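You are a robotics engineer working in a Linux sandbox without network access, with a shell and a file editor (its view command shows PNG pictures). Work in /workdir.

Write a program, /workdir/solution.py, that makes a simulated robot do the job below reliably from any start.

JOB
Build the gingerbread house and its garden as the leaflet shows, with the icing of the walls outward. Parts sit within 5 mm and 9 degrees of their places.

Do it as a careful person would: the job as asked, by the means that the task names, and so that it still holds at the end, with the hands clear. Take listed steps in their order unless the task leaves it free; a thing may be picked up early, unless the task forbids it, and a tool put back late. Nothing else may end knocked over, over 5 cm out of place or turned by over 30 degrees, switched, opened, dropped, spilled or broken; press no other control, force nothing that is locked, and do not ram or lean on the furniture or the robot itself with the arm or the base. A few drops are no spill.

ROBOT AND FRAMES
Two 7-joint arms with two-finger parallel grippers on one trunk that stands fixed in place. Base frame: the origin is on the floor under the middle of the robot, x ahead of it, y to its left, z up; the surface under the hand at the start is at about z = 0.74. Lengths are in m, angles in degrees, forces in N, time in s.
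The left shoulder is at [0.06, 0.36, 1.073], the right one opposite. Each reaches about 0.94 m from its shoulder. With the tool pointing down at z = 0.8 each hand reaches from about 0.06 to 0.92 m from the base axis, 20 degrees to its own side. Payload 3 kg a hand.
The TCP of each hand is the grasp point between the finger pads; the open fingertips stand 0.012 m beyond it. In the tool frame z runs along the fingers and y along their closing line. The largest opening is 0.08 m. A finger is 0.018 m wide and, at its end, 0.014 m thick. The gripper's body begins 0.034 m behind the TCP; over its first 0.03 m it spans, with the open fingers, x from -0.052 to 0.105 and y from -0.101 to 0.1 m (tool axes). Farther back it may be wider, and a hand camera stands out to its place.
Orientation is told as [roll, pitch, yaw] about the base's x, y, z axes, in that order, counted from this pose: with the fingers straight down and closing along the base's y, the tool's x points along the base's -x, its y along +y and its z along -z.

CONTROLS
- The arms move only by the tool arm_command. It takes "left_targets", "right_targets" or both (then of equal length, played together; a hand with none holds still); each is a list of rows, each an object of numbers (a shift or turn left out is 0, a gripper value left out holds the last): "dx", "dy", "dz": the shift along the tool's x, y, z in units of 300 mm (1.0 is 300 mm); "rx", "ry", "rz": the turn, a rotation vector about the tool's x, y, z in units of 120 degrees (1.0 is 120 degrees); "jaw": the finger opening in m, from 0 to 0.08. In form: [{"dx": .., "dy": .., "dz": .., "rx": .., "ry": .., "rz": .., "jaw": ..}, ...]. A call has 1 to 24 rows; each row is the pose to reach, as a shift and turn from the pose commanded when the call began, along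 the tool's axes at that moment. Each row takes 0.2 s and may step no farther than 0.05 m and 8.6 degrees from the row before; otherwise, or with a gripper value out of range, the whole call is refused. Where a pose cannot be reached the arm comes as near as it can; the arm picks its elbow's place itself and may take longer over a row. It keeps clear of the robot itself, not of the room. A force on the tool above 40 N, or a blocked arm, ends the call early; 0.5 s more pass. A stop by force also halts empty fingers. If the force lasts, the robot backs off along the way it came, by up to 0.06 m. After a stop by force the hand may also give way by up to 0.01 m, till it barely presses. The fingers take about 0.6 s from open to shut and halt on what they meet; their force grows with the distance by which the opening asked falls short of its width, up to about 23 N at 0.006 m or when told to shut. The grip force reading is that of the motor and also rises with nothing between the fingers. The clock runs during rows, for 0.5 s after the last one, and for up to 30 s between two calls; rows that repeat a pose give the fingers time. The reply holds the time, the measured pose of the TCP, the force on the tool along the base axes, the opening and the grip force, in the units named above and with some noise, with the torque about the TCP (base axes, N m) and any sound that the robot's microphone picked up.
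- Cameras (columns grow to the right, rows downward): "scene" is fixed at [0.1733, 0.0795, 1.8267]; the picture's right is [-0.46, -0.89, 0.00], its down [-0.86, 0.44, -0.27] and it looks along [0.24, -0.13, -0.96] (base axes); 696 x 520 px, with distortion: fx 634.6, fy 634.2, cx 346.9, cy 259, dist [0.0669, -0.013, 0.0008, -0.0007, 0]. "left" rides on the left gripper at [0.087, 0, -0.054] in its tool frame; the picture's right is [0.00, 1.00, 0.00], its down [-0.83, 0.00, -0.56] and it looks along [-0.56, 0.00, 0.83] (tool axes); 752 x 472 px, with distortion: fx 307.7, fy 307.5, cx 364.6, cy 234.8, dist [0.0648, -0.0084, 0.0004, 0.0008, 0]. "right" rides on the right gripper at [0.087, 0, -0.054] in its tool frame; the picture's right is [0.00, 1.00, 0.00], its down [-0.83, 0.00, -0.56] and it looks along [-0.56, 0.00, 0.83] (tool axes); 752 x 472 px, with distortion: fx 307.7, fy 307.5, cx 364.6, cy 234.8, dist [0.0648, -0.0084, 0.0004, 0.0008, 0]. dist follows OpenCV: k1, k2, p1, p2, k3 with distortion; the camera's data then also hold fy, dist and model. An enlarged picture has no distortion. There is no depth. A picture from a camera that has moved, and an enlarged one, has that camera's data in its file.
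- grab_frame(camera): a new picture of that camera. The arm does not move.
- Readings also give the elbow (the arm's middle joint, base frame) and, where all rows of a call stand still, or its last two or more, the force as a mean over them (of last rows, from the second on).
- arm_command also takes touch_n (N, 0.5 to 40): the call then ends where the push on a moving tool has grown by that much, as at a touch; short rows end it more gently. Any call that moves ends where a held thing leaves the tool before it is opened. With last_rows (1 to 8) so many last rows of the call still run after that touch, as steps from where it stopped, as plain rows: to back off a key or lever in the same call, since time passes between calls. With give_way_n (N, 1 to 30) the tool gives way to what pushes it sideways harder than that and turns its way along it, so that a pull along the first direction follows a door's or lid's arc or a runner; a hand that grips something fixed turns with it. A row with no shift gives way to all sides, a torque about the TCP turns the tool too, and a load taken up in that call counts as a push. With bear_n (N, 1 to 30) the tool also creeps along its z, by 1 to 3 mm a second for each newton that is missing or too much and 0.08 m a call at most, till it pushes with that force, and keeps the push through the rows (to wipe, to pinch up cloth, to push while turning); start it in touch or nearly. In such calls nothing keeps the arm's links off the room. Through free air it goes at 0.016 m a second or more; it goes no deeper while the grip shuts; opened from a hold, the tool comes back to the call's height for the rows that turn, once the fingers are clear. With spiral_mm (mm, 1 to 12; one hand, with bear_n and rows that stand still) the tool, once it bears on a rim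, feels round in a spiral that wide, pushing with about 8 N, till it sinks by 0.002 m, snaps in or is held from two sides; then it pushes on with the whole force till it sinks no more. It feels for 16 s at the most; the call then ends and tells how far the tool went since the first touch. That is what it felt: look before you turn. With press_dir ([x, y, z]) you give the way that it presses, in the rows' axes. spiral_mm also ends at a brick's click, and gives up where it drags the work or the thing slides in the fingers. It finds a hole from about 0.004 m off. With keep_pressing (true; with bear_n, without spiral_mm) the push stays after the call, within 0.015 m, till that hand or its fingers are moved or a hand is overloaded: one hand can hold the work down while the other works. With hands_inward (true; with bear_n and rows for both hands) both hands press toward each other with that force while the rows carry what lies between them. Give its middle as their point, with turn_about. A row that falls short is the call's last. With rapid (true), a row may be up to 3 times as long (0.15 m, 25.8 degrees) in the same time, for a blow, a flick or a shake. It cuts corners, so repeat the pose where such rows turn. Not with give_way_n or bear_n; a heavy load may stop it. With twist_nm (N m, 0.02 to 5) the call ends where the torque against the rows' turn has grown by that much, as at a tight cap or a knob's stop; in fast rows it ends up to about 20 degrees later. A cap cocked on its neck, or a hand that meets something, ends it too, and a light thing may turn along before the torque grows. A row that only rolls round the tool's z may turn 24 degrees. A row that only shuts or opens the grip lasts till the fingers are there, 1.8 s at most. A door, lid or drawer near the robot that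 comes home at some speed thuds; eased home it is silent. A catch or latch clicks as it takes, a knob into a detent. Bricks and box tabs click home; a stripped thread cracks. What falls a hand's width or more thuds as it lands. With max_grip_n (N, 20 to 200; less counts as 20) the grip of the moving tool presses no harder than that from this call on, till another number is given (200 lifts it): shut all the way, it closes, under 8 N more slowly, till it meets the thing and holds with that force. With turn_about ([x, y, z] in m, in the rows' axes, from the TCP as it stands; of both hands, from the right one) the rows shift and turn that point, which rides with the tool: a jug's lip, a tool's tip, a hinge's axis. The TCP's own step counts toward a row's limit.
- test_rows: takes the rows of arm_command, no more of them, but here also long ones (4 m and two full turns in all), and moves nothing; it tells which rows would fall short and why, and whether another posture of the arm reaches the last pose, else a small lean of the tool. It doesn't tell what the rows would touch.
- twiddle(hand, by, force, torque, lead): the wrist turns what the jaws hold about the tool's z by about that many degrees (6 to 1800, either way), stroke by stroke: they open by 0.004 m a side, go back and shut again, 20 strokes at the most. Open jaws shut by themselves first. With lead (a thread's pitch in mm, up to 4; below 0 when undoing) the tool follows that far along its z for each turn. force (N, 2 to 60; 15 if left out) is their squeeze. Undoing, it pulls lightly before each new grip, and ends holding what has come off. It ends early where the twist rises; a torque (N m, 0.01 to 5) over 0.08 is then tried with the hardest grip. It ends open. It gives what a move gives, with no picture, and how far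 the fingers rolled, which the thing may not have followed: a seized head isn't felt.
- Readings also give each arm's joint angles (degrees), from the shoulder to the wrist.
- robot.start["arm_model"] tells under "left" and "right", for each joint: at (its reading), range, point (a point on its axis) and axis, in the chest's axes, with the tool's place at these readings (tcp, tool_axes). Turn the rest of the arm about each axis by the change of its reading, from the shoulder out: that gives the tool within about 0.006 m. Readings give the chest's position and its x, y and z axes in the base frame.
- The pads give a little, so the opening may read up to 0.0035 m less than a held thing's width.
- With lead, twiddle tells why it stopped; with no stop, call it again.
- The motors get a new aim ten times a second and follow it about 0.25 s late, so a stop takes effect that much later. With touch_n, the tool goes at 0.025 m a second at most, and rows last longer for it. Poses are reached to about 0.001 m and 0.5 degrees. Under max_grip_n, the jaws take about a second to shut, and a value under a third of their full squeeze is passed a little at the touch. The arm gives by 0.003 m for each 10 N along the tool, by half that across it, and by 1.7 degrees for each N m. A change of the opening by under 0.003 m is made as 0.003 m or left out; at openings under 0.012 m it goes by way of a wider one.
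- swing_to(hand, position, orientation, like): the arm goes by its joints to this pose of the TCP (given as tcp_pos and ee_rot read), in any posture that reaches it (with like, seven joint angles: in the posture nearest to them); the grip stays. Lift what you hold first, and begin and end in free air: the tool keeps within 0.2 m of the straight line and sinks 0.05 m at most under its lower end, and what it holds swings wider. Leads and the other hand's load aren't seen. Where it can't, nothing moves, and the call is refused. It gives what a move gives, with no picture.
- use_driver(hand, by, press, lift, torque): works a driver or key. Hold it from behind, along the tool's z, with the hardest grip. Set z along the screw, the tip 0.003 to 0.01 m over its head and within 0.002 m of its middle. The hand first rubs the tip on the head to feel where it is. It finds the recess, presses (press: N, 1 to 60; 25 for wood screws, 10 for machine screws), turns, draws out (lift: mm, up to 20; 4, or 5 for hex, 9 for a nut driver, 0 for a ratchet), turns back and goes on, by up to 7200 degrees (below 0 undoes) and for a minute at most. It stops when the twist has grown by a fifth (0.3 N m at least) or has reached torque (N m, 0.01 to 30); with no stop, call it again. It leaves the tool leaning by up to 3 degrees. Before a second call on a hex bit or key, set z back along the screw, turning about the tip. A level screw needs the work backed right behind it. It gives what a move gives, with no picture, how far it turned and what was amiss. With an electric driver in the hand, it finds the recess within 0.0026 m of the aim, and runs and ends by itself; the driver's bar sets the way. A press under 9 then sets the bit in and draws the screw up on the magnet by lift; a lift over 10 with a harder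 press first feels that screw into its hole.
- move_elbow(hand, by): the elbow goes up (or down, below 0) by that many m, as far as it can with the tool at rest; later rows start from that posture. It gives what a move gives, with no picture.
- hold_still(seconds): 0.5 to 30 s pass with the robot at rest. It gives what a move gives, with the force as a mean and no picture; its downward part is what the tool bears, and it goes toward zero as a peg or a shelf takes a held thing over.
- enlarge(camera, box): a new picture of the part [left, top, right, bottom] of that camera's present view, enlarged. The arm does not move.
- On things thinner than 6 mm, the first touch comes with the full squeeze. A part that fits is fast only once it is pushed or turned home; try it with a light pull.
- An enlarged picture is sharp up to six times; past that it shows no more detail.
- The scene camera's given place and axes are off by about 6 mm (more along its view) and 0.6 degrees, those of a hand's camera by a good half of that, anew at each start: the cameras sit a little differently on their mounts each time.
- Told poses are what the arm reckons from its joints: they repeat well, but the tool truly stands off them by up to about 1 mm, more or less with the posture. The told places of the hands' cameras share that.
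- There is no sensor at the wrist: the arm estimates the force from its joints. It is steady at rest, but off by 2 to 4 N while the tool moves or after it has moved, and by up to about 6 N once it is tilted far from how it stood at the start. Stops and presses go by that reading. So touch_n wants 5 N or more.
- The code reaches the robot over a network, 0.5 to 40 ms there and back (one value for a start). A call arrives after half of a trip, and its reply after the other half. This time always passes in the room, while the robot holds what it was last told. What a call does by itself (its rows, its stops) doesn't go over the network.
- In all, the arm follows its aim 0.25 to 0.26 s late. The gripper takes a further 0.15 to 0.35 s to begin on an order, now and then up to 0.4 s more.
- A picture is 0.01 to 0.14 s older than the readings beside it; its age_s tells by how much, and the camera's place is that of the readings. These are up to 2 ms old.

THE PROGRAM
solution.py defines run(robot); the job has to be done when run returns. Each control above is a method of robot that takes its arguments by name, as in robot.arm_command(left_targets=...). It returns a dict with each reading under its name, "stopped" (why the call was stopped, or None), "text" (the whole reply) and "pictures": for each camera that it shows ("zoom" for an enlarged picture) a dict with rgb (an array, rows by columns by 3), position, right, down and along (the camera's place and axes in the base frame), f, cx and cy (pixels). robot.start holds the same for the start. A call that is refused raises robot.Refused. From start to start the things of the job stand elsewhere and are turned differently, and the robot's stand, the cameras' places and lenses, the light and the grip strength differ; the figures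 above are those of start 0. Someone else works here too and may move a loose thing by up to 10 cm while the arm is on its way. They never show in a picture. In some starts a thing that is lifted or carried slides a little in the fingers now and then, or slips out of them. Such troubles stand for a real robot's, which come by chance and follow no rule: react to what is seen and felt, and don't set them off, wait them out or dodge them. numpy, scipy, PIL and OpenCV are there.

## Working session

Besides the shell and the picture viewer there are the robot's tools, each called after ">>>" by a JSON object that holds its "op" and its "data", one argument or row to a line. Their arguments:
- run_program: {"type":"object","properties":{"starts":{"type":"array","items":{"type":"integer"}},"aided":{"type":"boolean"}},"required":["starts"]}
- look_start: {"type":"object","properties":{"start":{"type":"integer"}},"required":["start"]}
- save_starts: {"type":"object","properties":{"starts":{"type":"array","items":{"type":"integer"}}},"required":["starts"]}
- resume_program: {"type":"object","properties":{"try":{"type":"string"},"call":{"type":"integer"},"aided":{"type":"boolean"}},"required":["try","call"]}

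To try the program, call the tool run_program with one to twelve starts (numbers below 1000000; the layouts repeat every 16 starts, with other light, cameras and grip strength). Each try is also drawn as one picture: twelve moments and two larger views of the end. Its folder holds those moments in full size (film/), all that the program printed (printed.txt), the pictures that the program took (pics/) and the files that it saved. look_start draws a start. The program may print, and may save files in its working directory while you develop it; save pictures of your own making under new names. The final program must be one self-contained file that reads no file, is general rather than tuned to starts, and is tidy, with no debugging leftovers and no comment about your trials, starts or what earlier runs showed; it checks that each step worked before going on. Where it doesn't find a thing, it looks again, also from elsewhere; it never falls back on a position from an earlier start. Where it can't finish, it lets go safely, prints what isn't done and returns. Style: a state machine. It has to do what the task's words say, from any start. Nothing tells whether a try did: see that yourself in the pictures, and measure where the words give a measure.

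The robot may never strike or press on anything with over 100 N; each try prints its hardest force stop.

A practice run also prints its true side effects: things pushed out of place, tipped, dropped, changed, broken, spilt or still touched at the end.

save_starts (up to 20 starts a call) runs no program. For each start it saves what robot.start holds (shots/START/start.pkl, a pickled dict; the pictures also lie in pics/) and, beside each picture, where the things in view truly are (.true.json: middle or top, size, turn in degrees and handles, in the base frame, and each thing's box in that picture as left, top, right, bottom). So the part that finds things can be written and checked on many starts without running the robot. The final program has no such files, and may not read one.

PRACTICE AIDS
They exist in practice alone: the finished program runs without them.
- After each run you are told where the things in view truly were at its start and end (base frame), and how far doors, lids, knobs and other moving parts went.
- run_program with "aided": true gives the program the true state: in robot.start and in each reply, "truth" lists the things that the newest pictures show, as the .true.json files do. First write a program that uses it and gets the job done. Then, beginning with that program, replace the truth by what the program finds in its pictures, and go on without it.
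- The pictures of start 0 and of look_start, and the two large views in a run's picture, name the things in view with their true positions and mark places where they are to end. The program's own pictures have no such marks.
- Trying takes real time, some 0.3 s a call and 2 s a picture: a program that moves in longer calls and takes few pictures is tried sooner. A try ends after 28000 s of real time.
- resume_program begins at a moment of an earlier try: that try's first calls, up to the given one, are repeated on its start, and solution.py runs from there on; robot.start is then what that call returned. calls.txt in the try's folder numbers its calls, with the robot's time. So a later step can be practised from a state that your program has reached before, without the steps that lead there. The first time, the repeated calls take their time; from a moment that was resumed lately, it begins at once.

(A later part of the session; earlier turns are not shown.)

```bash
cd /workdir; cat dev/src/65_world.py
```

```text
# ---------------------------------------------------------------------------------------- world

class World:
    """What is believed about the things on the table, and the looks that keep the belief true."""

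    TABLE = ((150, 950), (-750, 750))
    OVERLOOKS = ((480, 240, 1120), (400, 300, 1200), (560, 200, 1180))
    GAUGE_VIEWS = ((0, 0), (45, 39), (-45, 44), (-135, 34), (-90, 4), (-90, 35), (90, 30))
    STANDING = (1.5, 1.5, 0.5, 1.5, 1.0, 1.5)

    def __init__(self, rig):
        self.rig, self.arms = rig, rig.arms
        self.base, self.rack, self.board = self.slabs = [Body(BASE), Body(RACK), Body(BOARD)]
        self.parts, self.leaflets, self.table = [], [], 740.0

    def scene(self, *without):
        return [body for body in self.slabs + self.parts if body.pose is not None and body not in without]

    def unbuilt(self):
        return [part for part in self.parts if part.step is None]

    def waiting(self):
        """The parts that are in sight, not held and not yet built in."""
        return [part for part in self.unbuilt() if part.pose is not None and all(part is not arm.load for arm in self.arms)]

    def floor(self, points):
        return ground(points, self.slabs, self.table)

    def relief(self, *without, extra=(), way=UP):
        beside = [] if self.rack.pose is None else [Body(NEIGHBOURS, self.rack.pose)]
        return Relief([*self.scene(*without), *self.leaflets, *beside, *extra], self.table, way)

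    def planner(self, arm):
        return Planner(arm, self.relief(arm.load))

    def nearest_arms(self, point):
        return self.arms if point[1] > self.base.centre[1] else self.arms[::-1]

    def shift(self, slab, pose):
        """Believes the slab to be at the pose, with all that stands in it."""
        for part in self.scene(*self.slabs):
            if part.slab is slab:
                part.pose = pose @ inverse(slab.pose) @ part.pose
        slab.pose = pose

    def park(self, arm):
        """Takes the arm out of the way, up and to its own side; the other one first if that is the only way."""
        for mover in (arm, arm.other, arm):
            rest = frame((350, 540 * mover.side, 1120), rz=20 * mover.side) @ DOWN
            if (norm(offset(mover.tool, rest)) < 20 or self.planner(mover).go(rest)) and mover is arm:
                return
        raise Setback(f"no free way for the {arm.name} arm")

    def bring(self, arm, tool, joints):
        """Travels with an arm, after taking the other one away if it stands in the way."""
        planner = self.planner(arm)
        if planner.slack(joints[None], True).any() or not planner.way(arm.joints, joints):
            self.park(arm.other)
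        if not planner.visit([(tool, joints)]):
            self.park(arm.other)
            if not planner.go(tool):
                raise Setback(f"no free way for the {arm.name} arm")

    def overlook(self):
        """Views from high above, and the rough poses of the base, the rack and the board in them."""
        views, known = [], self.base.pose is not None
        yaws = heading(self.base.pose[:3, 0]) + np.arange(-45, 46, 3) if known else range(0, 360, 3)
        for x, y, z in self.OVERLOOKS:
            for arm in self.arms:
                self.planner(arm).go(frame((x, y * arm.side, z), ry=20) @ DOWN)
            views += [arm.look() for arm in self.arms]
            base = match_template(views, WHITE, self.table + BASE_HEIGHT, slab_template(BASE), self.TABLE, 4, yaws)
            trays = match_template(views, WOOD | GINGER, self.table + TRAY_HEIGHT, slab_template(RACK), self.TABLE, 4,
                                   range(-180, 0, 3), 2)
            found = base + sorted(trays, key=lambda peak: -peak[1][1, 3])
            if min(score for score, _ in found) > (0.15 if known else 0.3):
                return views, [fit(Body(slab.shape, pose), views, [], SLIDING, (12, 6, 4)).pose
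                               for slab, (_, pose) in zip(self.slabs, found)]
        raise Setback("the base, the rack and the board were not all found")

    def recheck(self):
        """Looks whether the base, the rack or the board has been moved, and follows it.  Returns whether one has."""
        moves = [(slab, pose) for slab, pose in zip(self.slabs, self.overlook()[1])
                 if norm(offset(slab.pose, pose) / (6, 6, 20, 9, 9, 2.5)) > 1]
        for slab, pose in moves:
            self.shift(slab, pose)
        for slab, _ in moves:
            self.sweep(slab, self.waiting())
        return bool(moves)

    def gauge(self, arm):
        """Views of the empty base from several sides, each with the base's fit in it."""
        shots, planner = [], self.planner(arm)
        for yaw, slant in self.GAUGE_VIEWS:
            tool = planner.aimed(self.base.pose[:3, 3], 270, yaw * arm.side, slant)
            if len(shots) < 5 and planner.go(tool):
                view = arm.look()
                found = fit(self.base, [view], [], (10, 10, 8, 0.7, 0.7, 3), (12, 6, 3))
                found = fit(Body(BASE, found.pose), [view], [], FREE, (2, 1.5))
                if found.quality > 0.4:
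                    shots.append((view, found))
        if len(shots) < 3:
            raise Setback(f"the {arm.name} camera did not see the base well")
        return shots

    def survey(self):
        """Finds the slabs, calibrates the cameras on the base and then finds the leaflets and the parts."""
        self.parts = []
        views, (self.base.pose, self.rack.pose, self.board.pose) = self.overlook()
        views = dict(zip(views, itertools.cycle(self.arms)))
        back = moved(self.base.pose, BASE.corners)[:, 0].max()
        self.leaflets = [Body(LEAFLET, frame((back + 20, y, self.table), rz=-90)) for y in (-460, 0, 460)]
        shots = []
        for arm in self.arms[::-1]:
            self.park(arm.other)
            shots += [(arm, view, found) for view, found in self.gauge(arm)]
        mounts, shifts, self.base.pose = calibrate([(self.arms.index(arm), view.pose, found) for arm, view, found in shots],
                                                   self.base.pose)
        self.table = self.base.pose[2, 3] - BASE_HEIGHT
        self.rack.pose[2, 3] = self.board.pose[2, 3] = self.table + TRAY_HEIGHT
        views.update({view: arm for arm, view, _ in shots})
        for arm, mount, shift in zip(self.arms, mounts, shifts):
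            whites = [view.tint(moved(found.pose, BASE.core * (1, 1, 0))) for by, view, found in shots if by is arm]
            gain = 1 / np.median(whites, 0)
            arm.mount, arm.shift, arm.gain = arm.mount @ mount, arm.shift + shift, arm.gain * gain
            for view in (view for view, by in views.items() if by is arm):
                view.pose, view.rgb, view.maps = shifted(view.pose @ mount, shift), view.rgb * np.float32(gain), {}
        peaks = match_template(list(views), WHITE, self.table, leaflet_template, ((back - 40, 1000), (-700, 900)), 4,
                               range(-130, -50, 2), 2)
        self.leaflets = [Body(LEAFLET, pose) for score, pose in peaks if score > 0.55] or self.leaflets
        for slab, kit in ((self.rack, RACK_PARTS), (self.board, BOARD_PARTS)):
            self.parts += [Part(kind, None if home is None else slab, None if home is None else slab.pose @ home)
                           for kind, home in kit]
        self.sweep(self.rack, self.parts[:len(RACK_PARTS)])
        self.sweep(self.board, self.parts[len(RACK_PARTS):])

    def sweep(self, slab, parts, aside=(0, 0, 0)):
        """Looks over a slab, or beside it, from three sides, and finds the parts anew."""
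        middle = slab.pose[:3, 3] + (-20, 25 * (slab is self.board), 0) + aside
        points = middle + box((-120, 0, 120), (-150, 0, 150), (25,))
        views = self.views_of(points, self.scene(), 3, (320,), (5, 30), None)
        self.follow(slab, views, 0 if slab is not self.base else 1)
        self.locate(parts, views, middle)

    def locate(self, parts, views, middle):
        """Checks the parts against the views, and searches round the middle for those that are not where they were."""
        for part in parts:
            if part.pose is not None and sum(view.sees(part.marks, self.scene(part), 8).mean() for view in views) > 1.2:
                found = self.fit_part(part, views)
                if found.quality > (0.25 if part.slab else 0.5):
                    part.pose = found.pose
                else:
                    part.pose = part.slab = None
        top = 130 if norm(middle - self.base.centre) < 100 else 80
        area = np.r_[middle[:2] - 260, self.table + 3], np.r_[middle[:2] + 260, self.table + top]
        for part in parts * 2:
            if part.pose is None:
                self.find(part, views, area)
        for part in parts:
            if part.pose is not None:
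                self.face(part, views)

    def vacancies(self, kind):
        """The empty places that are meant for parts of a kind, each as its slab and the pose of a part in it."""
        taken = [part.pose[:3, 3] for part in self.scene(*self.slabs) if part.kind is kind]
        kits = (self.rack, RACK_PARTS), (self.board, BOARD_PARTS), (self.base, [step[:2] for step in STEPS])
        places = [(slab, slab.pose @ home) for slab, kit in kits for owner, home in kit if owner is kind and home is not None]
        return [(slab, pose) for slab, pose in places if all(norm(place - pose[:3, 3]) > 10 for place in taken)]

    def find(self, part, views, area):
        """Looks for a lost part in the empty places that are meant for it, and then all over the area."""
        scene = self.scene()
        for slab, pose in self.vacancies(part.kind):
            found = self.fit_part(Part(part.kind, slab, pose), views)
            if found.quality > 0.55:
                part.pose, part.slab = found.pose, slab
                return
        for found in Search(part.kind, views, scene, self.floor).fits(area)[:3]:
            if found.quality > 0.55 and distance_to(scene, moved(found.pose, part.shape.centre)[None]) > 0:
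                part.pose = found.pose
                part.pose = self.fit_part(part, views).pose
                part.slab = self.holder(part)
                return

    def holder(self, part):
        """The slab in which the part stands, or None."""
        if part.kind.depth > 10 and part.pose[2, 2] > 0.97:
            for slab in self.slabs:
                foot = moved(inverse(slab.pose), part.foot)
                if foot[2] < -7 and (np.abs(foot[:2]) < slab.shape.corners[:, :2].max(0) - 8).all():
                    return slab
        return None

    def face(self, part, views):
        """Believes a wall to be turned round if the views show its icing on the other side."""
        if part.shape in (GABLE, WALL):
            front, back = (sum(view.icing(Body(part.shape, part.pose @ spin), self.scene(part)) for view in views)
                           for spin in part.shape.spins)
            if back > front + 15:
                part.pose = part.pose @ HALF_TURN

    def fit_part(self, part, views):
        """The fit of a part near where it is believed to be, standing in its hole or lying loose."""
        if part.slab is None:
            return self.fit_loose(part, views)
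        if not part.kind.depth:
            return self.judge(part, views)
        spread = self.STANDING if part.shape.colours[0] == GINGER else (1.5, 1.5, 0.7, 3, 3, 20)
        return fit(part, views, self.scene(part), spread, axes=part.mouth)

    def fit_loose(self, part, views):
        """The fit of a loose part.  On the white base, the outline of the lollipop does not tell where its stick points."""
        scene = self.scene(part)
        found = refine(part.kind, part.pose, views, scene, self.floor)
        if part.kind is LOLLY and ground(found.pose[:3, 3], [self.base], 0.0):
            flat = shifted(LOLLY.rests[0], (*found.pose[:2, 3], self.base.pose[2, 3]))
            flat = refine(LOLLY, swivelled(flat, views, scene), views, scene, self.floor)
            found = flat if flat.quality > found.quality - 0.1 else found
            return found._replace(pose=swivelled(found.pose, views, scene))
        return found

    def gather(self, views, count, middle, radius, distances, slants, worth, witness=None):
        """Adds views of a place until there are count of them, each from the viewpoint that is then worth most.

        They are taken by the nearer arm if it can, or else by the witness, a planner for the arm that holds nothing.
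        """
        for arm in [witness.arm] if witness else sorted(self.nearest_arms(middle), key=lambda arm: bool(arm.load)):
            if len(views) < count and not witness:
                self.park(arm.other)
            planner = witness or self.planner(arm)
            while len(views) < count and planner.visit(planner.viewpoints(middle, distances, slants, worth)):
                views.append(arm.look(middle if radius else None, radius))

    def views_of(self, points, scene, count, distances, slants, radius):
        """Views that show most of the points, from different sides."""
        views, middle = [], points.mean(0)

        def worth(camera):
            apart = min([angle(middle - camera.origin, middle - view.origin) for view in views], default=0)
            return 4 * camera.sees(points, scene, 8).mean() + 2 * ramp(apart, 0, 60)

        self.gather(views, count, middle, radius, distances, slants, worth)
        if len(views) < 2:
            raise Setback("a place cannot be looked at")
        return views

    def study(self, part):
        """Close views of a part from different sides."""
        return self.views_of(part.marks, self.scene(part), 2, (210, 270), (15, 35, 50), part.shape.radius + 25)

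    def examine(self, part, view, witness=None):
        """Two views, corrected by the base, that add most to what a given view tells about a part; and that view."""
        views, scene, point, told = [view] if view else [], self.scene(part) + self.leaflets, part.foot, {}

        def worth(camera):
            told.update({seen: seen.information(part, scene, point) for seen in views if seen not in told})
            known = np.diag([3.0, 3, 3, 6, 6, 6]) ** 2
            known = inverse(inverse(known) + sum(told.values()) + camera.information(part, scene, point))
            return -1.5 * np.log(np.diag(known) @ (1, 1, 0.4, 0.1, 0.1, 0.05 * (len(part.kind.spins) <= 2)))

        stations = ((300, 380, 460), (45, 57, 68)) if witness else ((230, 300), (20, 40, 58))
        self.gather(views, len(views) + 2, (part.centre + point) / 2, part.shape.radius + 45, *stations, worth, witness)
        for seen in views[bool(view):]:
            self.anchor(seen, point)
        return views[::-1]

    def anchor(self, view, point):
        """Corrects the view's pose by the base as it shows round a point, and returns the correction."""
        found = fit(self.base, [view], self.scene(self.base), (1, 1, 0.7, 0.03, 0.03, 0.15), (3, 2, 1.5), frame(point))
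< truncated lines 272-278 >
..., self.scene(slab), (5, 5, 0.7, 0.03, 0.03, 1.5), (10, 5, 2.5, 1.5))
        change, quality = offset(slab.pose, found.pose), found.quality if len(views) > 1 else found.last
        if quality > 0.4 and max(norm(change[:2]) / 2, abs(change[5]) / 0.8) > least:
            self.shift(slab, slab.pose @ frame((*change[:2], 0), rz=change[5]))
        return quality > 0.4

    def judge(self, part, views):
        """The fit of a part that should be built in."""
        if part.pegged:
            return fit_either(part, views, self.scene(part), (0.5, 0.5, 1, 1.5, 1.5, 3), (0.7, 0.7, 4, 6, 6, 10), 0.05, part.mouth)
        return fit_either(part, views, self.scene(part), (0.7, 0.7, 1, 0.8, 0.8, 1.2), (3, 3, 4, 5, 5, 6),
                          0.2 if part.shape.radius < 20 else 0.08)

    def in_place(self, pose, step, strict):
        """Whether a part at the pose has done the step; strictly, with a margin for the errors of the eye."""
        place = self.base.pose @ step.goal
        shift, turn = difference(step.kind.shape, pose, place)
        return ((shift < 3.8 and turn < 6 if strict else shift < 5 and turn < 9)
                and (len(step.kind.spins) > 1 or pose[:3, 1] @ place[:3, 1] > 0))


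class Strategy:
    """Decides by which arm and grip a part is moved, and where it is laid down in between if one grip will not do."""

    def __init__(self, world):
        self.world = world

    def goal(self, step):
        base = self.world.base
        return Target(base.pose @ shifted(step.goal, (step.aside, 0, 0)), base, step.kind.depth, step.kind.drops, step)

    def planners(self, part, relief):
        return [Planner(arm, relief) for arm in self.world.nearest_arms(part.centre)]

    @staticmethod
    def cheapest(planners, kind, pickings, target, bound=np.inf):
        """The best plan of the nearer arm, unless the other has a much better one; or None."""
        plan = planners[0].plan(kind, pickings, target, bound)
        if not plan or plan.cost > 5:
            return planners[1].plan(kind, pickings, target, plan.cost - 1.5 if plan else bound) or plan
        return plan

    def direct(self, part, target):
        """The plan for bringing the part to the target with one grip, or None."""
        relief = self.world.relief(part)
        return self.cheapest(self.planners(part, relief), part.kind, relief.pickings(part, part.kind.holds), target)

    def ways(self, part):
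        """The ways by which a hand may come down to a part: straight and, near the house, leaning away from it."""
        outward = (part.centre - moved(self.world.base.pose, HOUSE))[:2]
        return [UP] + [UP + 0.8 * frame(rz=heading(outward) + yaw)[:3, 0] for yaw in (0, 40, -40) if norm(outward) < 120]

    def pickings(self, part):
        """The part's own holds by which it can be taken; and then a choice of all holds, by all ways."""
        yield self.world.relief(part).pickings(part, part.kind.holds)
        grips, sorts = part.kind.holds + chance_holds(part.kind.shape), {}
        found = [picking for way in self.ways(part) for picking in self.world.relief(part, way=way).pickings(part, grips)]
        for hold, stances in sorted(found, key=lambda picking: picking[0].cost + picking[1][0].cost):
            sorts.setdefault(tuple(np.round(hold.tool[:3] * (2, 2, 2, 0.04)).ravel()), (hold, stances))
        yield list(sorts.values())[:60]

    def route(self, part, target, shun):
        """The plan for the part's next move toward the target or, with a part to shun, only out of the way; or None."""
        planners = self.planners(part, self.world.relief(part))
        for pickings in filter(None, self.pickings(part)):
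            plan = None if shun else self.cheapest(planners, part.kind, pickings, target)
            if not plan and not shun and part.kind.rests is LYING_PLATE:
                plan = self.relay(planners, part, pickings, target)
            if part.detours < 7 and (not plan or (plan.cost > 9 and not plan.relay)):
                plan = self.detour(planners, part, pickings, target, shun, plan.cost + 1 if plan else np.inf) or plan
            if plan:
                return plan
        return None

    def shelves(self, part, rest, shun):
        """Targets at which the part could be set on the board, the roomiest first; shun is a part to keep away from."""
        board, others = self.world.board, [other for other in self.world.waiting() if other is not part]
        spots = moved(board.pose, box(range(-90, 91, 15), range(-120, 121, 15), (0,)))
        room = np.full(len(spots), 100.0)
        for other in others:
            tall = other is shun or other.marks[:, 2].max() > board.pose[2, 3] + 35
            room = np.minimum(room, norm(spots[:, None, :2] - other.marks[:, :2]).min(1) - 40 * tall)
        room -= norm(spots - board.centre) / 5
        relief, rest = self.world.relief(part), shifted(rest, -moved(rest, part.shape.centre) * (1, 1, 0))
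        yaws, used = range(0, 360, 360 if len(part.kind.spins) > 2 and rest[2, 2] > 0.99 else 45), []
        for spot in spots[np.argsort(-room)]:
            if len(used) < 4 and all(norm(spot - other) >= 55 for other in used):
                poses = np.array([frame(spot, rz=heading(board.pose[:3, 0]) + yaw) @ rest for yaw in yaws])
                points = moved(poses, part.shape.skin)
                fits = ((np.abs(moved(inverse(board.pose), points)[..., :2]) < (112, 147)).all((1, 2))
                        & (relief.clearance(points + 9 * UP) >= 8))
                used += [spot] * bool(fits.any())
                yield from map(Target, poses[fits])

    def refuge(self, arm, width, origin):
        """Where the held part can be put down again: in the hole that it came from, or else on the board."""
        part, planner = arm.load, self.world.planner(arm)
        stages = itertools.chain([origin] if origin else [], *(self.shelves(part, rest, None) for rest in part.layings()))
        for stage in stages:
            if planner.best_stance(planner.relief.placings(part.kind, inverse(arm.held), width, stage)):
                return stage
        raise Setback("there is no place to put the part down")

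    def detour(self, planners, part, pickings, target, shun, bound):
        """The plan for setting the part down so that it is easy to bring to the target from there; or None.

        It is set on the board or, if it is pegged and due, stood in its own hole at another turn.
        Where no stage leads on at once, it may still be worth bringing the part out into the open.
        """
        kind, relief, best = part.kind, planners[0].relief, None
        usable = [hold for hold in kind.holds if relief.placings(kind, hold.tool, hold.width, target)]
        dead_end = 30 if shun or not part.slab else np.inf
        for rank, rest in enumerate(part.layings() if usable or shun else ()):
            steady = rank < len(kind.layings or kind.rests)
            if (best and bound < 30) or (not steady and (best or bound < dead_end)):
                break
            stages = list(self.shelves(part, rest, shun))
            if part.pegged and not (shun or part.slab or rank):
                stages += [Target(target.pose @ frame(rz=yaw), target.slab, target.depth, target.drops)
                           for yaw in range(45, 360 // len(kind.spins), 45)]
            for stage in stages:
                plan = self.cheapest(planners, kind, pickings, stage, bound)
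                if not plan or (best and bound < 30 and best.cost < plan.cost + 0.5 and not stage.slab
                                and norm(best.target.pose[:3, 3] - stage.pose[:3, 3]) > 50):
                    continue
                onward = relief.pickings(Part(kind, stage.slab, stage.pose), usable * steady)
                onward = self.cheapest(planners, kind, onward, target, bound - plan.cost)
                total = plan.cost + (onward.cost if onward else dead_end + 4 * rank)
                if total < bound:
                    bound, best = total, plan
        return best

    def relay(self, planners, part, pickings, target):
        """The plans of two hands: one lifts a fallen plate and offers it upright, the other takes it on.  Or None."""
        world, relays = self.world, []
        for giver, taker in (planners, planners[::-1]):
            slab = world.rack if taker.arm.side > 0 else world.board
            for (hold, stances), yaw in itertools.product(pickings, range(0, 360, 30)):
                pose = frame((*slab.centre[:2], world.table + 230), rz=yaw)
                tool = pose @ hold.tool
                if tool[1, 2] * taker.arm.side < 0.8 or tool[2, 0] > 0:
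                    continue
                pick, posture = giver.best_stance(stances), giver.posture(tool)
                if pick and posture:
                    beside = Relief(hand_bodies(tool, hold.width), world.table)
                    if onward := taker.plan(part.kind, beside.pickings(Part(part.kind, slab, pose), part.kind.holds), target):
                        cost = hold.cost + pick.cost + posture[0] / 2 + onward.cost
                        relays.append(Plan(cost, giver.arm, hold, pick, target, Relay(tool, posture[1], onward)))
        return min(relays, key=lambda plan: plan.cost, default=None)

    def within_reach(self, part, *without, extra=(), bound=11):
        """Whether the part could be gripped by one of its own holds, with some things taken away and others added."""
        relief = self.world.relief(part, *without, extra=extra)
        planners = self.planners(part, relief)
        return any(planner.best_stance(stances, bound - hold.cost)
                   for hold, stances in relief.pickings(part, part.kind.holds) for planner in planners)

    def obstacle(self, part):
        """The loose or pegged part that has to be moved before this one can be gripped or else dragged; or None."""
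        near = sorted((other for other in self.world.waiting()
                       if other is not part and other.detours < 2 and other.slab is not self.world.rack),
                      key=lambda other: norm(other.centre - part.centre) + 100 * (other.kind is CANDY_CANE))[:5]
        for frees, counts in ((self.within_reach, (1, 2, 3)), (self.drag, (0, 1))):
            for group in itertools.chain(*(itertools.combinations(near, count) for count in counts)):
                if frees(part, *group) and (not group or any(map(self.within_reach, group))):
                    return next(filter(self.within_reach, group), None)
        return None

    def slides(self, part, *without):
        """The paths along the ground after which a part would be easier to grip, each after what it gains.

        A path has to gain at its last two stations, since a dragged part lags behind.
        """
        world, relief, marks = self.world, self.world.relief(part, *without), part.marks
        fixed = [body for body in world.scene(part, *without) if body in world.slabs or body.slab] + world.leaflets
        middle, sunk = marks.mean(0), min(distance_to(fixed, marks), 0.5) - 0.6
        floor = world.floor(middle)
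        front = min(middle[0], *(moved(slab.pose, slab.shape.corners)[:, 0].min() for slab in world.slabs))
        yaws = [heading(slab.pose[:3, 0]) + yaw for slab in world.slabs for yaw in range(0, 360, 90)
                if norm(slab.centre - middle) < 220]
        fallen, grips = shifted(part.tipped(1), np.r_[middle[:2], floor]), part.kind.holds[::1 + len(part.kind.holds) // 90]

        def trouble(shift):
            pickings = relief.pickings(Part(part.kind, None, shifted(fallen, shift) if shift.any() else part.pose), grips)
            return min([14] + [hold.cost + stances[0].cost for hold, stances in pickings]) + 20 * relief.crowding(marks + shift, floor)

        at_first = trouble(0 * UP)
        for yaw in [*range(0, 360, 20), *yaws]:
            path, before = np.outer(range(8, 150, 8), frame(rz=yaw)[:3, 0]), np.inf
            for count, shift in enumerate(path, 1):
                if (middle[0] + shift[0] < front - 1 or distance_to(fixed, marks + shift) < sunk
                        or world.floor(middle + shift + path[0]) < floor - 1):
                    break
                if count == 1 or count % 2 == 0:
                    after = trouble(shift)
                    gain, before = at_first - max(before, after) - count / 8, after
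                    if gain > 0:
                        yield gain, path[:count]

    def drag(self, part, *without):
        """The arm, the stance and the shift by which fingertips that press on a part can slide it free; or None."""
        tools, costs = pressings(part)
        starts, slides, best, bound = {}, [], None, np.inf
        for way in self.ways(part) if not part.slab else ():
            relief = self.world.relief(part, *without, way=way)
            room = np.minimum(relief.hand_clearance(tools, 0), relief.hand_clearance(raised(tools, 4), 0))
            if (room >= 0.9).any():
                starts[relief] = np.argsort(costs + tightness(room))[:min(80, (room >= 0.9).sum())], room
        if starts:
            slides = sorted(self.slides(part, *without), key=lambda slide: -slide[0])
        planners = self.planners(part, self.world.relief(part, *without))
        for (gain, path), (relief, (index, room)) in itertools.product(slides, starts.items()):
            if costs[index].min() - gain < bound:
                least = np.min([room[index], *(relief.hand_clearance(shifted(tools[index], shift), 0) for shift in path)], 0)
                totals = costs[index] + tightness(least) + norm(relief.way - UP) - gain
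                stances = [Stance(totals[k], raised(tools[index[k]], 4), relief.way) for k in np.argsort(totals)]
                for planner in planners:
                    if stance := planner.best_stance(stances, bound - 0.5):
                        best, bound = Drag(planner.arm, stance, path[-1]), stance.cost
        return best

    def hindrance(self, step, needed):
        """A loose part to move before the step, as it lies on the base or would be hard to grip afterwards; or None."""
        world, built = self.world, Body(step.kind.shape, self.goal(step).pose)
        loose = [part for part in world.waiting() if not part.slab]
        for part in loose:
            if part is needed or part.detours > 1:
                continue
            if ground(part.centre, [world.base], 0.0):
                return part
            if (part.kind is step.kind or part.detours or norm(part.centre - built.centre) > 220
                    or self.within_reach(part, *loose, extra=[built], bound=7)):
                continue
            if self.within_reach(part, *loose, bound=7) or (
                    not self.within_reach(part, *loose, extra=[built])
                    and (self.within_reach(part, *loose) or not self.within_reach(part, *world.waiting()))):
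                return part
        return None
```

```bash
cd /workdir; cat dev/src/40_parts.py dev/src/35_search.py
```

```text
# ---------------------------------------------------------------------------------------- parts

Hold = namedtuple("Hold", "tool width cost")
Kind = namedtuple("Kind", "name shape holds spins depth drops rests layings", defaults=(None,))
Step = namedtuple("Step", "kind goal entry_turn aside", defaults=(0, 0))


def distance_to(bodies, points):
    """How far the points stay from the bodies, at the least; below zero where they reach into them."""
    return min((moved(inverse(body.pose), points) @ planes[:, :3].T + planes[:, 3]).max(1).min()
               for body in bodies for planes in body.shape.planes)


def hand_bodies(tool, opening):
    return [Body(PALM, tool)] + [Body(FINGER, tool @ side @ frame((0, opening / 2, 0))) for side in (np.eye(4), HALF_TURN)]


def holds(shape, width, places, tilts=(0,), plane=np.eye(4), contact=None):
    """Poses of the tool in the part's frame, closing along the y of the plane.

    Places are (x, z, cost) in that plane.  With a line of contact, a hold costs more the less of it the pads cover.
    """
    found = []
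    for (x, z, cost), tilt, side in itertools.product(places, tilts, (np.eye(4), HALF_TURN)):
        tool = plane @ frame((x, 0, z), ry=tilt) @ DOWN @ side
        covered = 12.0
        if contact is not None:
            line = moved(inverse(tool) @ plane, np.linspace(*contact, 21))
            covered = ((np.abs(line[:, 0]) < 8.5) & (np.abs(line[:, 2] - 2.5) < 9)).mean() * norm(line[0] - line[-1])
        palm, *fingers = hand_bodies(tool, width + 5)
        if covered > 3.5 and distance_to([palm], shape.skin) > 5 and distance_to(fingers, shape.skin) > 1:
            found.append(Hold(tool, width, cost + 2.5 * ramp(covered, 10, 3)))
    return found


def both_ways(shape, width, places, tilts, plane, contact=None):
    """Like holds, and the same mirrored in x."""
    return [hold for sign in (1, -1) for hold in holds(
        shape, width, [(sign * x, z, cost) for x, z, cost in places], [sign * tilt for tilt in tilts], plane, contact)]


@cache
def chance_holds(shape):
    """Holds between opposite faces, drawn at random, for a part that lies so that none of its own holds will do."""
    random, count, found = np.random.default_rng(0), 24000 // len(shape.spins), []
    faces = np.vstack([hull.points[hull.simplices] for hull in shape.hulls])
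    areas = norm(np.cross(faces[:, 1] - faces[:, 0], faces[:, 2] - faces[:, 0]))
    index = random.choice(len(faces), count, p=areas / areas.sum())
    points = np.einsum("sc,sck->sk", random.dirichlet((1, 1, 1), count), faces[index])
    normals = np.vstack([hull.equations[:, :3] for hull in shape.hulls])[index]
    enter, leave = np.swapaxes([crossing(planes, points, normals) for planes in shape.planes], 0, 1)
    near, far = np.where(enter < leave, enter, 0).min(0), np.where(enter < leave, leave, 0).max(0)
    for middle, closing, width in zip(points + normals * (near + far)[:, None] / 2, normals, far - near):
        tool, across = np.eye(4), unit(np.cross(closing, random.normal(size=3)))
        tool[:3, :3], on_pad = np.c_[across, closing, np.cross(across, closing)], random.uniform((-6, 0, -2), (6, 0, 9.5))
        tool[:3, 3] = middle - tool[:3, :3] @ on_pad
        x, y, z = moved(inverse(tool), shape.skin).T
        if 3 < width < 72 and z.min() > -29 and not (np.abs(y[(np.abs(x) < 10) & (z < 15)]) > width / 2 + 1.2).any():
            lever = norm(np.cross(shape.core.mean(0) - middle, closing))
            found.append(Hold(tool, width, 1 + lever / 20 + 2 * ramp(on_pad[2], 6.5, 9.5) + ramp(abs(on_pad[0]), 3, 6)))
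    return found


def resting(shape, pose):
    """The pose, raised or lowered so that the shape touches the ground."""
    return raised(pose, -moved(pose, shape.corners)[:, 2].min())


def gumdrop_kind(name, shape):
    """A gumdrop that is laid down aslant falls on its foot, or else on its side."""
    axis = ((0, 0, 1), (0, 0, 16))
    grips = (holds(shape, 17.5, [(x, z, x / 8) for x in (0, 4) for z in (15, 18, 21)], (0,), contact=axis)
             + holds(shape, 17.5, [(x, z, x / 20) for x in (0, 4, 7) for z in (15, 18, 21)], (20, 30, 36, 42, 48), contact=axis)
             + holds(shape, 17.5, [(7.5, z, 0.3) for z in (9, 12, 15)], (42, 48, 55, 62, 70, 90, 135), contact=axis)
             + holds(shape, 17.5, [(9.5, 14, 0.8)], (55, 62, 70), contact=axis)
             + holds(shape, 17.5, [(0, 2, 0.5), (4, 2, 1)], (135, 155, 180), contact=axis)
             + holds(shape, 20, [(x, 6, 1) for x in (0, 4)], plane=frame((0, 0, 10), rx=90)))
    return Kind(name, shape, grips, shape.spins, 6, ((0.8, 0), (2, 0.3), (3.5, 1.5)),
                *([resting(shape, frame(ry=tilt)) for tilt in tilts] for tilts in ((0, 91.8, 180), (0, 24, 91.8, 130))))


ONE_WAY = np.eye(4)[None]
ACROSS = frame(rz=90)
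SLOT_DROPS = ((1.5, 0), (5, 0.3), (8, 0.8))
RETURN_DROPS = ((0.8, 0), (4, 1), (8, 2))
LYING_PLATE = (frame((0, 0, 4), rx=90), frame((0, 0, 4), rx=-90))


def plate_kind(name, shape, heights, foot, tilts=(0,), spins=ONE_WAY, depth=14, drops=SLOT_DROPS):
    """A plate is held by its faces at one of the heights; if it has fallen over, by its foot's width and height."""
    grips = holds(shape, 8, [(0, z, 0.4 * rank) for rank, z in enumerate(heights)], tilts)
    grips += both_ways(shape, foot[0], [(9.5, foot[1], 0), (11, foot[1], 1.5)], (90,), ACROSS)
    return Kind(name, shape, grips, spins, depth, drops, LYING_PLATE)


FRONT_GABLE = plate_kind("front gable", GABLE, (70, 76), (60, -11.5), (0, 15, -15))
BACK_GABLE = FRONT_GABLE._replace(name="back gable")
SIDE_WALL = plate_kind("side wall", WALL, (44, 48, 52), (48, -11.5))
TREE_FOOT = plate_kind("lower tree half", LOWER_TREE, (38, 42, 48), (28, -11.5), (0, 15, -15), LOWER_TREE.spins)
TREE_TOP = plate_kind("upper tree half", UPPER_TREE, (62, 65, 68, 71, 74), (62, 1), (0, 15, -15), UPPER_TREE.spins, 33,
                      ((5, 0), (9, 0.2), (13, 0.4), (17, 0.8), (21, 1.5)))
FENCE_PANEL = plate_kind("fence", FENCE, (18, 22, 26, 29, 32), (44, -11.5), (0, 15, -15, 30, -30, 45, -45))
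ROOF_PANEL = Kind("roof panel", ROOF,
                  holds(ROOF, 20, [(0, 22, 0)]) + holds(ROOF, 20, [(0, 22, 1)], plane=ACROSS)
                  + holds(ROOF, 20, [(0, 24, 1.2)], (18, -18, 35, -35)),
                  ROOF.spins, 0, ((2.0, 0),), (frame(),), [resting(ROOF, frame(rx=tilt)) for tilt in (0, 25, 50, 70)])
SUGAR_STICK = Kind("sugar stick", STICK,
                   holds(STICK, 14, [(x, z, cost + abs(z) / 25) for x, cost in ((6, 0), (7.5, 0.6), (9, 2))
                                     for z in (0, -20, 20, -40, 40)], (90,))
                   + holds(STICK, 14, [(9.5, z, 1.5 + abs(z) / 25) for z in (0, -20, 20, -40, 40)], (62, 118)),
                   STICK.spins, 0, ((2.5, 0), (4.5, 0.4), (6.5, 1.5)), (frame((0, 0, 7), ry=90),))
CANDY_CANE = Kind("candy cane", CANE,
                  holds(CANE, 9.8, [(4, 48, 0), (8, 54, 0.1), (12, 55, 0.3), (17, 54, 0.5), (12, 60, 0.9)], (0, 15, -15, 30, -30))
                  + both_ways(CANE, 33.8, [(0, 47, 0.5)], (10, 20, 30), frame((12, 0, 0), rz=90))
                  + both_ways(CANE, 33.8, [(8.5, 44, 2), (11.5, 45, 3)], (45, 90), frame((12, 0, 0), rz=90))
                  + both_ways(CANE, 9.8, [(8.7, z, 2.5) for z in (-6, 10, 24)], (90,), ACROSS),
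                  ONE_WAY, 14, SLOT_DROPS, (frame((0, 0, 4.9), rx=90), frame((0, 0, 4.9), rx=-90)))
LOLLY = Kind("lollipop", LOLLIPOP,
             holds(LOLLIPOP, 10, [(0, 3, 0), (4, 4, 0.3), (-4, 4, 0.3)], (0, 20, -20, 35, -35, 50, -50, 65, -65, 80, -80))
             + both_ways(LOLLIPOP, 29.3, [(0, 0, 0), (9, 0, 0), (11.7, 1, 0), (11.7, 2.5, 0)], (40, 50, 60, 90), ACROSS,
                         ((-5, 0, 0), (5, 0, 0)))
             + [hold for turn, aside in ((25, 0), (45, 1), (60, 5)) for sign in (1, -1)
                for hold in both_ways(LOLLIPOP, 29.3, [(9, aside, 0.5 + aside / 4)], (90,), frame(ry=sign * turn) @ ACROSS)]
             + [hold for roll in (79, 90, 101)
                for hold in both_ways(LOLLIPOP, 4.4, [(9.5, z, 1.5) for z in (-27, -38, -48)], (90,), frame(rz=roll))],
             LOLLIPOP.spins, 14, ((0, 0), (4, 1), (8, 2)), (frame((0, 0, 5), rx=90), frame((0, 0, 15), ry=77.2)))
RED_DROP = gumdrop_kind("red gumdrop", RED_GUMDROP)
GREEN_DROP = gumdrop_kind("green gumdrop", GREEN_GUMDROP)

# The steps of the leaflet, in the base's frame: x to the right as seen from the garden, y to the back.
# The icing of a plate is on its -y face.  A side wall comes down askew, since it only just fits between the gables.
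# A roof panel is let go a little nearer to the ridge, from where it slides against the lips of the gables.
STEPS = [Step(FRONT_GABLE, frame((0, -16, 0))), Step(BACK_GABLE, frame((0, 76, 0), rz=180)),
         Step(SIDE_WALL, frame((42, 30, 0), rz=90), 28), Step(SIDE_WALL, frame((-42, 30, 0), rz=-90), 28),
         Step(ROOF_PANEL, frame((-30.7, 30, 75.1), ry=-35), aside=2.2),
         Step(ROOF_PANEL, frame((30.7, 30, 75.1), ry=35), aside=-2.2),
         Step(SUGAR_STICK, frame((0, 30, 102), rx=90)),
         Step(TREE_FOOT, frame((108, 44, 0))), Step(TREE_FOOT, frame((-108, 44, 0))),
         Step(TREE_TOP, frame((108, 44, 0), rz=90)), Step(TREE_TOP, frame((-108, 44, 0), rz=90)),
         Step(LOLLY, frame((-116, -38, 44.3))),
         Step(CANDY_CANE, frame((-62, -52, 0), rz=180)), Step(CANDY_CANE, frame((62, -52, 0))),
         Step(RED_DROP, frame((-21, -52, -6))), Step(GREEN_DROP, frame((21, -52, -6))),
         Step(GREEN_DROP, frame((-21, -90, -6))), Step(RED_DROP, frame((21, -90, -6))),
         Step(FENCE_PANEL, frame((98, -90, 0))), Step(FENCE_PANEL, frame((-98, -90, 0)))]
PEGGED = (CANDY_CANE, LOLLY)
HOUSE = (0, 30, 0)

# Where the kit keeps its parts, in the frames of the rack and of the board.  Parts with no place lie loose.
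RACK_PARTS = [(FRONT_GABLE, frame((42, 55, 0))), (BACK_GABLE, frame((-42, 110, 0))),
              (TREE_TOP, frame((70, 110, -14))), (TREE_TOP, frame((-70, 55, -14)))]
RACK_PARTS += [(kind, frame((x, y, 0))) for kind, y in ((SIDE_WALL, 0), (TREE_FOOT, -55), (FENCE_PANEL, -110))
               for x in (53, -53)]
BOARD_PARTS = [(CANDY_CANE, frame((-80, -65.5, 0), ry=3)), (CANDY_CANE, frame((56, -65.5, 0), ry=3)),
               (ROOF_PANEL, None), (ROOF_PANEL, None), (SUGAR_STICK, None), (LOLLY, frame((0, -65.5, 44.8))),
               (RED_DROP, None), (RED_DROP, None), (GREEN_DROP, None), (GREEN_DROP, None)]


class Part(Body):
    """A part of the kit: where it is believed to be, the slab that it stands in and the step that it has done."""

    def __init__(self, kind, slab, pose):
        super().__init__(kind.shape, pose)
        self.kind, self.slab, self.step, self.detours = kind, slab, None, 0

    @property
    def marks(self):
        return moved(self.pose, self.shape.core)

    @property
    def foot(self):
        """The end of the part that goes into a hole; else its middle."""
        return moved(self.pose, (0, 0, self.shape.corners[:, 2].min())) if self.kind.depth else self.centre

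    @property
    def mouth(self):
        """The part's axes, at the height of the top of the slab that it stands in."""
        return shifted(self.pose, self.pose[:3, 2] * (self.slab.pose[2, 3] - self.pose[2, 3]))

    @property
    def pegged(self):
        return any(self.kind is kind for kind in PEGGED)

    def tipped(self, share):
        """The part's pose on the ground at the origin, when it has fallen by a share of the way to its nearest rest."""
        ups = (np.array(self.kind.rests)[:, None] @ self.kind.spins)[..., 2, :3].reshape(-1, 3) @ self.pose[:3, :3].T
        turn = Rotation.align_vectors([UP], [UP + share * (ups[np.argmax(ups[:, 2])] - UP)])[0].as_rotvec(degrees=True)
        return resting(self.kind.shape, twist(np.r_[0, 0, 0, turn]) @ shifted(self.pose, -self.marks.mean(0)))

    def layings(self):
        """The poses in which the part may be laid down: those of its kind, then ones from which it falls to rest."""
        return [*(self.kind.layings or self.kind.rests), *map(self.tipped, (0.65, 0.35, 0))]


def swivelled(pose, views, scene):
    """The lollipop's pose, turned about its head to where the views show the streak of its stick."""
    poses = pose @ twist(np.outer(range(0, 360, 2), (0, 0, 0, 0, 1, 0)))
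    scores = sum(view.streaks(moved(poses, np.outer(range(-18, -56, -2), UP)), scene) for view in views)
    return poses[np.argmax(ndimage.gaussian_filter1d(scores, 1.5, mode="wrap"))]


def refine(kind, pose, views, scene, floor, again=True):
    """The best fit of a loose part near a pose; where the part could rest flat on the ground, that is preferred."""
    shape, free = kind.shape, fit(Body(kind.shape, pose), views, scene)
    turn, sink, doubt = (181, 15, 0.2) if shape.radius < 20 else (25, 7, 0.05)
    centre, rests, scores = moved(free.pose, shape.centre), [], [(free.quality - doubt, free)]
    options = [frame(rz=yaw) @ rest for rest in kind.rests for yaw in range(0, 360, 5)]
    for rest in sorted(options, key=lambda option: difference(shape, option, free.pose)[1]):
        if difference(shape, rest, free.pose)[1] < turn and all(difference(shape, rest, old)[1] > 40 for old in rests):
            rests.append(rest)
    for rest, level in itertools.product(rests, np.unique(floor(centre + box((-4, 4), (-4, 4), (0,))))):
        middle = moved(rest, shape.centre)
        if abs(level + middle[2] - centre[2]) < sink:
            rest = shifted(rest, np.r_[centre[:2] - middle[:2], level])
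            found = fit(Body(shape, rest), views, scene, (5, 5, 0.6, 0.3, 0.3, 25), (5, 3.5, 2, 1.5),
                        frame(moved(rest, shape.centre)))
            scores.append((found.quality - 0.1 * (rest[2, 2] < -0.9), found))
    best = max(scores, key=lambda pair: pair[0])[1]
    if again and difference(shape, best.pose, free.pose)[0] > 2.5:
        return refine(kind, best.pose, views, scene, floor, False)
    return best


def ground(points, slabs, table):
    """The height of the table, or of the slab on it, under each point."""
    height = np.full(points.shape[:-1], table)
    for body in slabs:
        local = moved(inverse(body.pose), points)
        height[(np.abs(local[..., :2]) < body.shape.pieces[0][:, :2].max(0)).all(-1)] = body.pose[2, 3]
    return height


class Search:
    """Looks for a loose thing in views of a scene, by where its colours agree in all of the views."""

    TURNS = twist(np.c_[np.zeros((2500, 3)), Rotation.random(2500, 0).as_rotvec(degrees=True)])

    def __init__(self, kind, views, scene, floor):
        self.shape, self.views, self.scene, self.floor = kind.shape, views, scene, floor
        self.random = np.random.default_rng(0)
        self.mark = self.shape.colours[0]
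        self.marked = self.shape.core[self.shape.core_colour == self.mark]
        self.maps = {colour: [self.unexplained(view, colour) for view in views] for colour in set(self.shape.colours)}
        self.anchor = frame(-self.marked.mean(0))
        self.rests = np.array([frame(rz=yaw) @ rest for rest in kind.rests for yaw in range(0, 360, 10)]) @ inverse(self.anchor)
        self.rests[:, :2, 3] = 0

    def unexplained(self, view, colour):
        """The view's map of a colour with stripes and icing closed, and with 0 where known things may have that colour."""
        colour = RED if colour == STRIPED else colour
        image = view.map(colour)
        if self.mark == STRIPED or colour == GINGER:
            width = int(view.focus[0] / (45 if colour == GINGER else 30)) | 1
            image = cv2.morphologyEx(image, cv2.MORPH_CLOSE, cv2.getStructuringElement(cv2.MORPH_ELLIPSE, (width, width)))
        return image * ~view.cover(self.scene, colour | GINGER * (colour in (RED, GREEN)))

    def seeds(self, area, count):
        """Points in the area, a pair of corners, where something of the thing's colour seems to be."""
        step, size = 4.0, norm(self.marked - self.marked.mean(0)).max()
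        xs, ys, zs = (np.arange(low, high, step) for low, high in zip(*area))
        points = np.stack(np.meshgrid(zs, ys, xs, indexing="ij")[::-1], -1)
        votes = sum(np.maximum(view.sample(image, points.reshape(-1, len(xs), 3))[0], -0.5)
                    for view, image in zip(self.views, self.maps[self.mark])).reshape(points.shape[:3])
        votes = ndimage.gaussian_filter(np.maximum(votes - 0.8, 0) * (points[..., 2] > self.floor(points[0])),
                                        min(size / 3, 9) / step)
        seeds = []
        while len(seeds) < count and votes.max() > 0.03:
            seeds.append(points.reshape(-1, 3)[np.argmax(votes)])
            votes[norm(points - seeds[-1]) < min(1.3 * size, 30)] = 0
        return seeds

    def agreement(self, poses, weights):
        """For each pose: how well the thing would lie within its colours in the views, and above the ground."""
        total = 0.0
        for colour, images in self.maps.items():
            points = moved(poses, self.shape.core[self.shape.core_colour == colour])
            values = sum(weight * view.sample(image, points)[0]
                         for view, image, weight in zip(self.views, images, weights) if weight) / weights.sum()
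            total += (values - 2 * ramp(self.floor(points) - points[..., 2], 0, 8)).mean(1) / len(self.maps)
        return total

    def climb(self, poses, weights, resting):
        """From some of the best of these poses, climbs to better agreement; a resting thing only slides and spins."""
        starts = []
        for pose in poses[np.argsort(-self.agreement(poses @ self.anchor, weights))[:200]]:
            if len(starts) < 3 and all(difference(self.shape, pose, other)[1] > 35 for other in starts):
                starts.append(pose)
        for pose in starts:
            upright = np.abs(pose[2, :3])
            spread = np.r_[np.ptp(self.marked, axis=0) / 7 + 1.5, 10, 10, 10] * (np.r_[1 - upright, upright] if resting else 1)
            for _ in range(8):
                steps = self.random.normal(size=(120, 6)) * spread
                scores = self.agreement(pose @ twist(steps) @ self.anchor, weights)
                best = np.argsort(-scores)[:15]
                pose, spread = pose @ twist(steps[best].mean(0)), 0.4 * spread + 0.6 * steps[best].std(0)
            yield scores[best].mean() + 0.25 * resting, pose @ self.anchor

    def guesses(self, seed):
        """Some different poses near the seed that agree well with the views, each after its score."""
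        weights = np.array([view.sees(seed + box((-5, 5), (-5, 5), (3,)), self.scene, 8).mean() for view in self.views])
        if np.count_nonzero(weights) < 2:
            return []
        return [*self.climb(frame(seed) @ self.TURNS, weights, False),
                *self.climb(frame((*seed[:2], self.floor(seed[None])[0])) @ self.rests, weights, True)]

    def fits(self, area, count=6):
        """The fits of the shape in the area, the best first."""
        guesses = sorted((guess for seed in self.seeds(area, count) for guess in self.guesses(seed)), key=lambda g: -g[0])
        fits = [(score, fit(Body(self.shape, pose), self.views, self.scene, reaches=(6, 4, 2.5, 1.5)))
                for score, pose in guesses[:2 * count] if score > max(0.1, guesses[0][0] - 0.45)]
        return [found for _, found in sorted(fits, key=lambda pair: -pair[1].quality - 0.5 * pair[0])]
```

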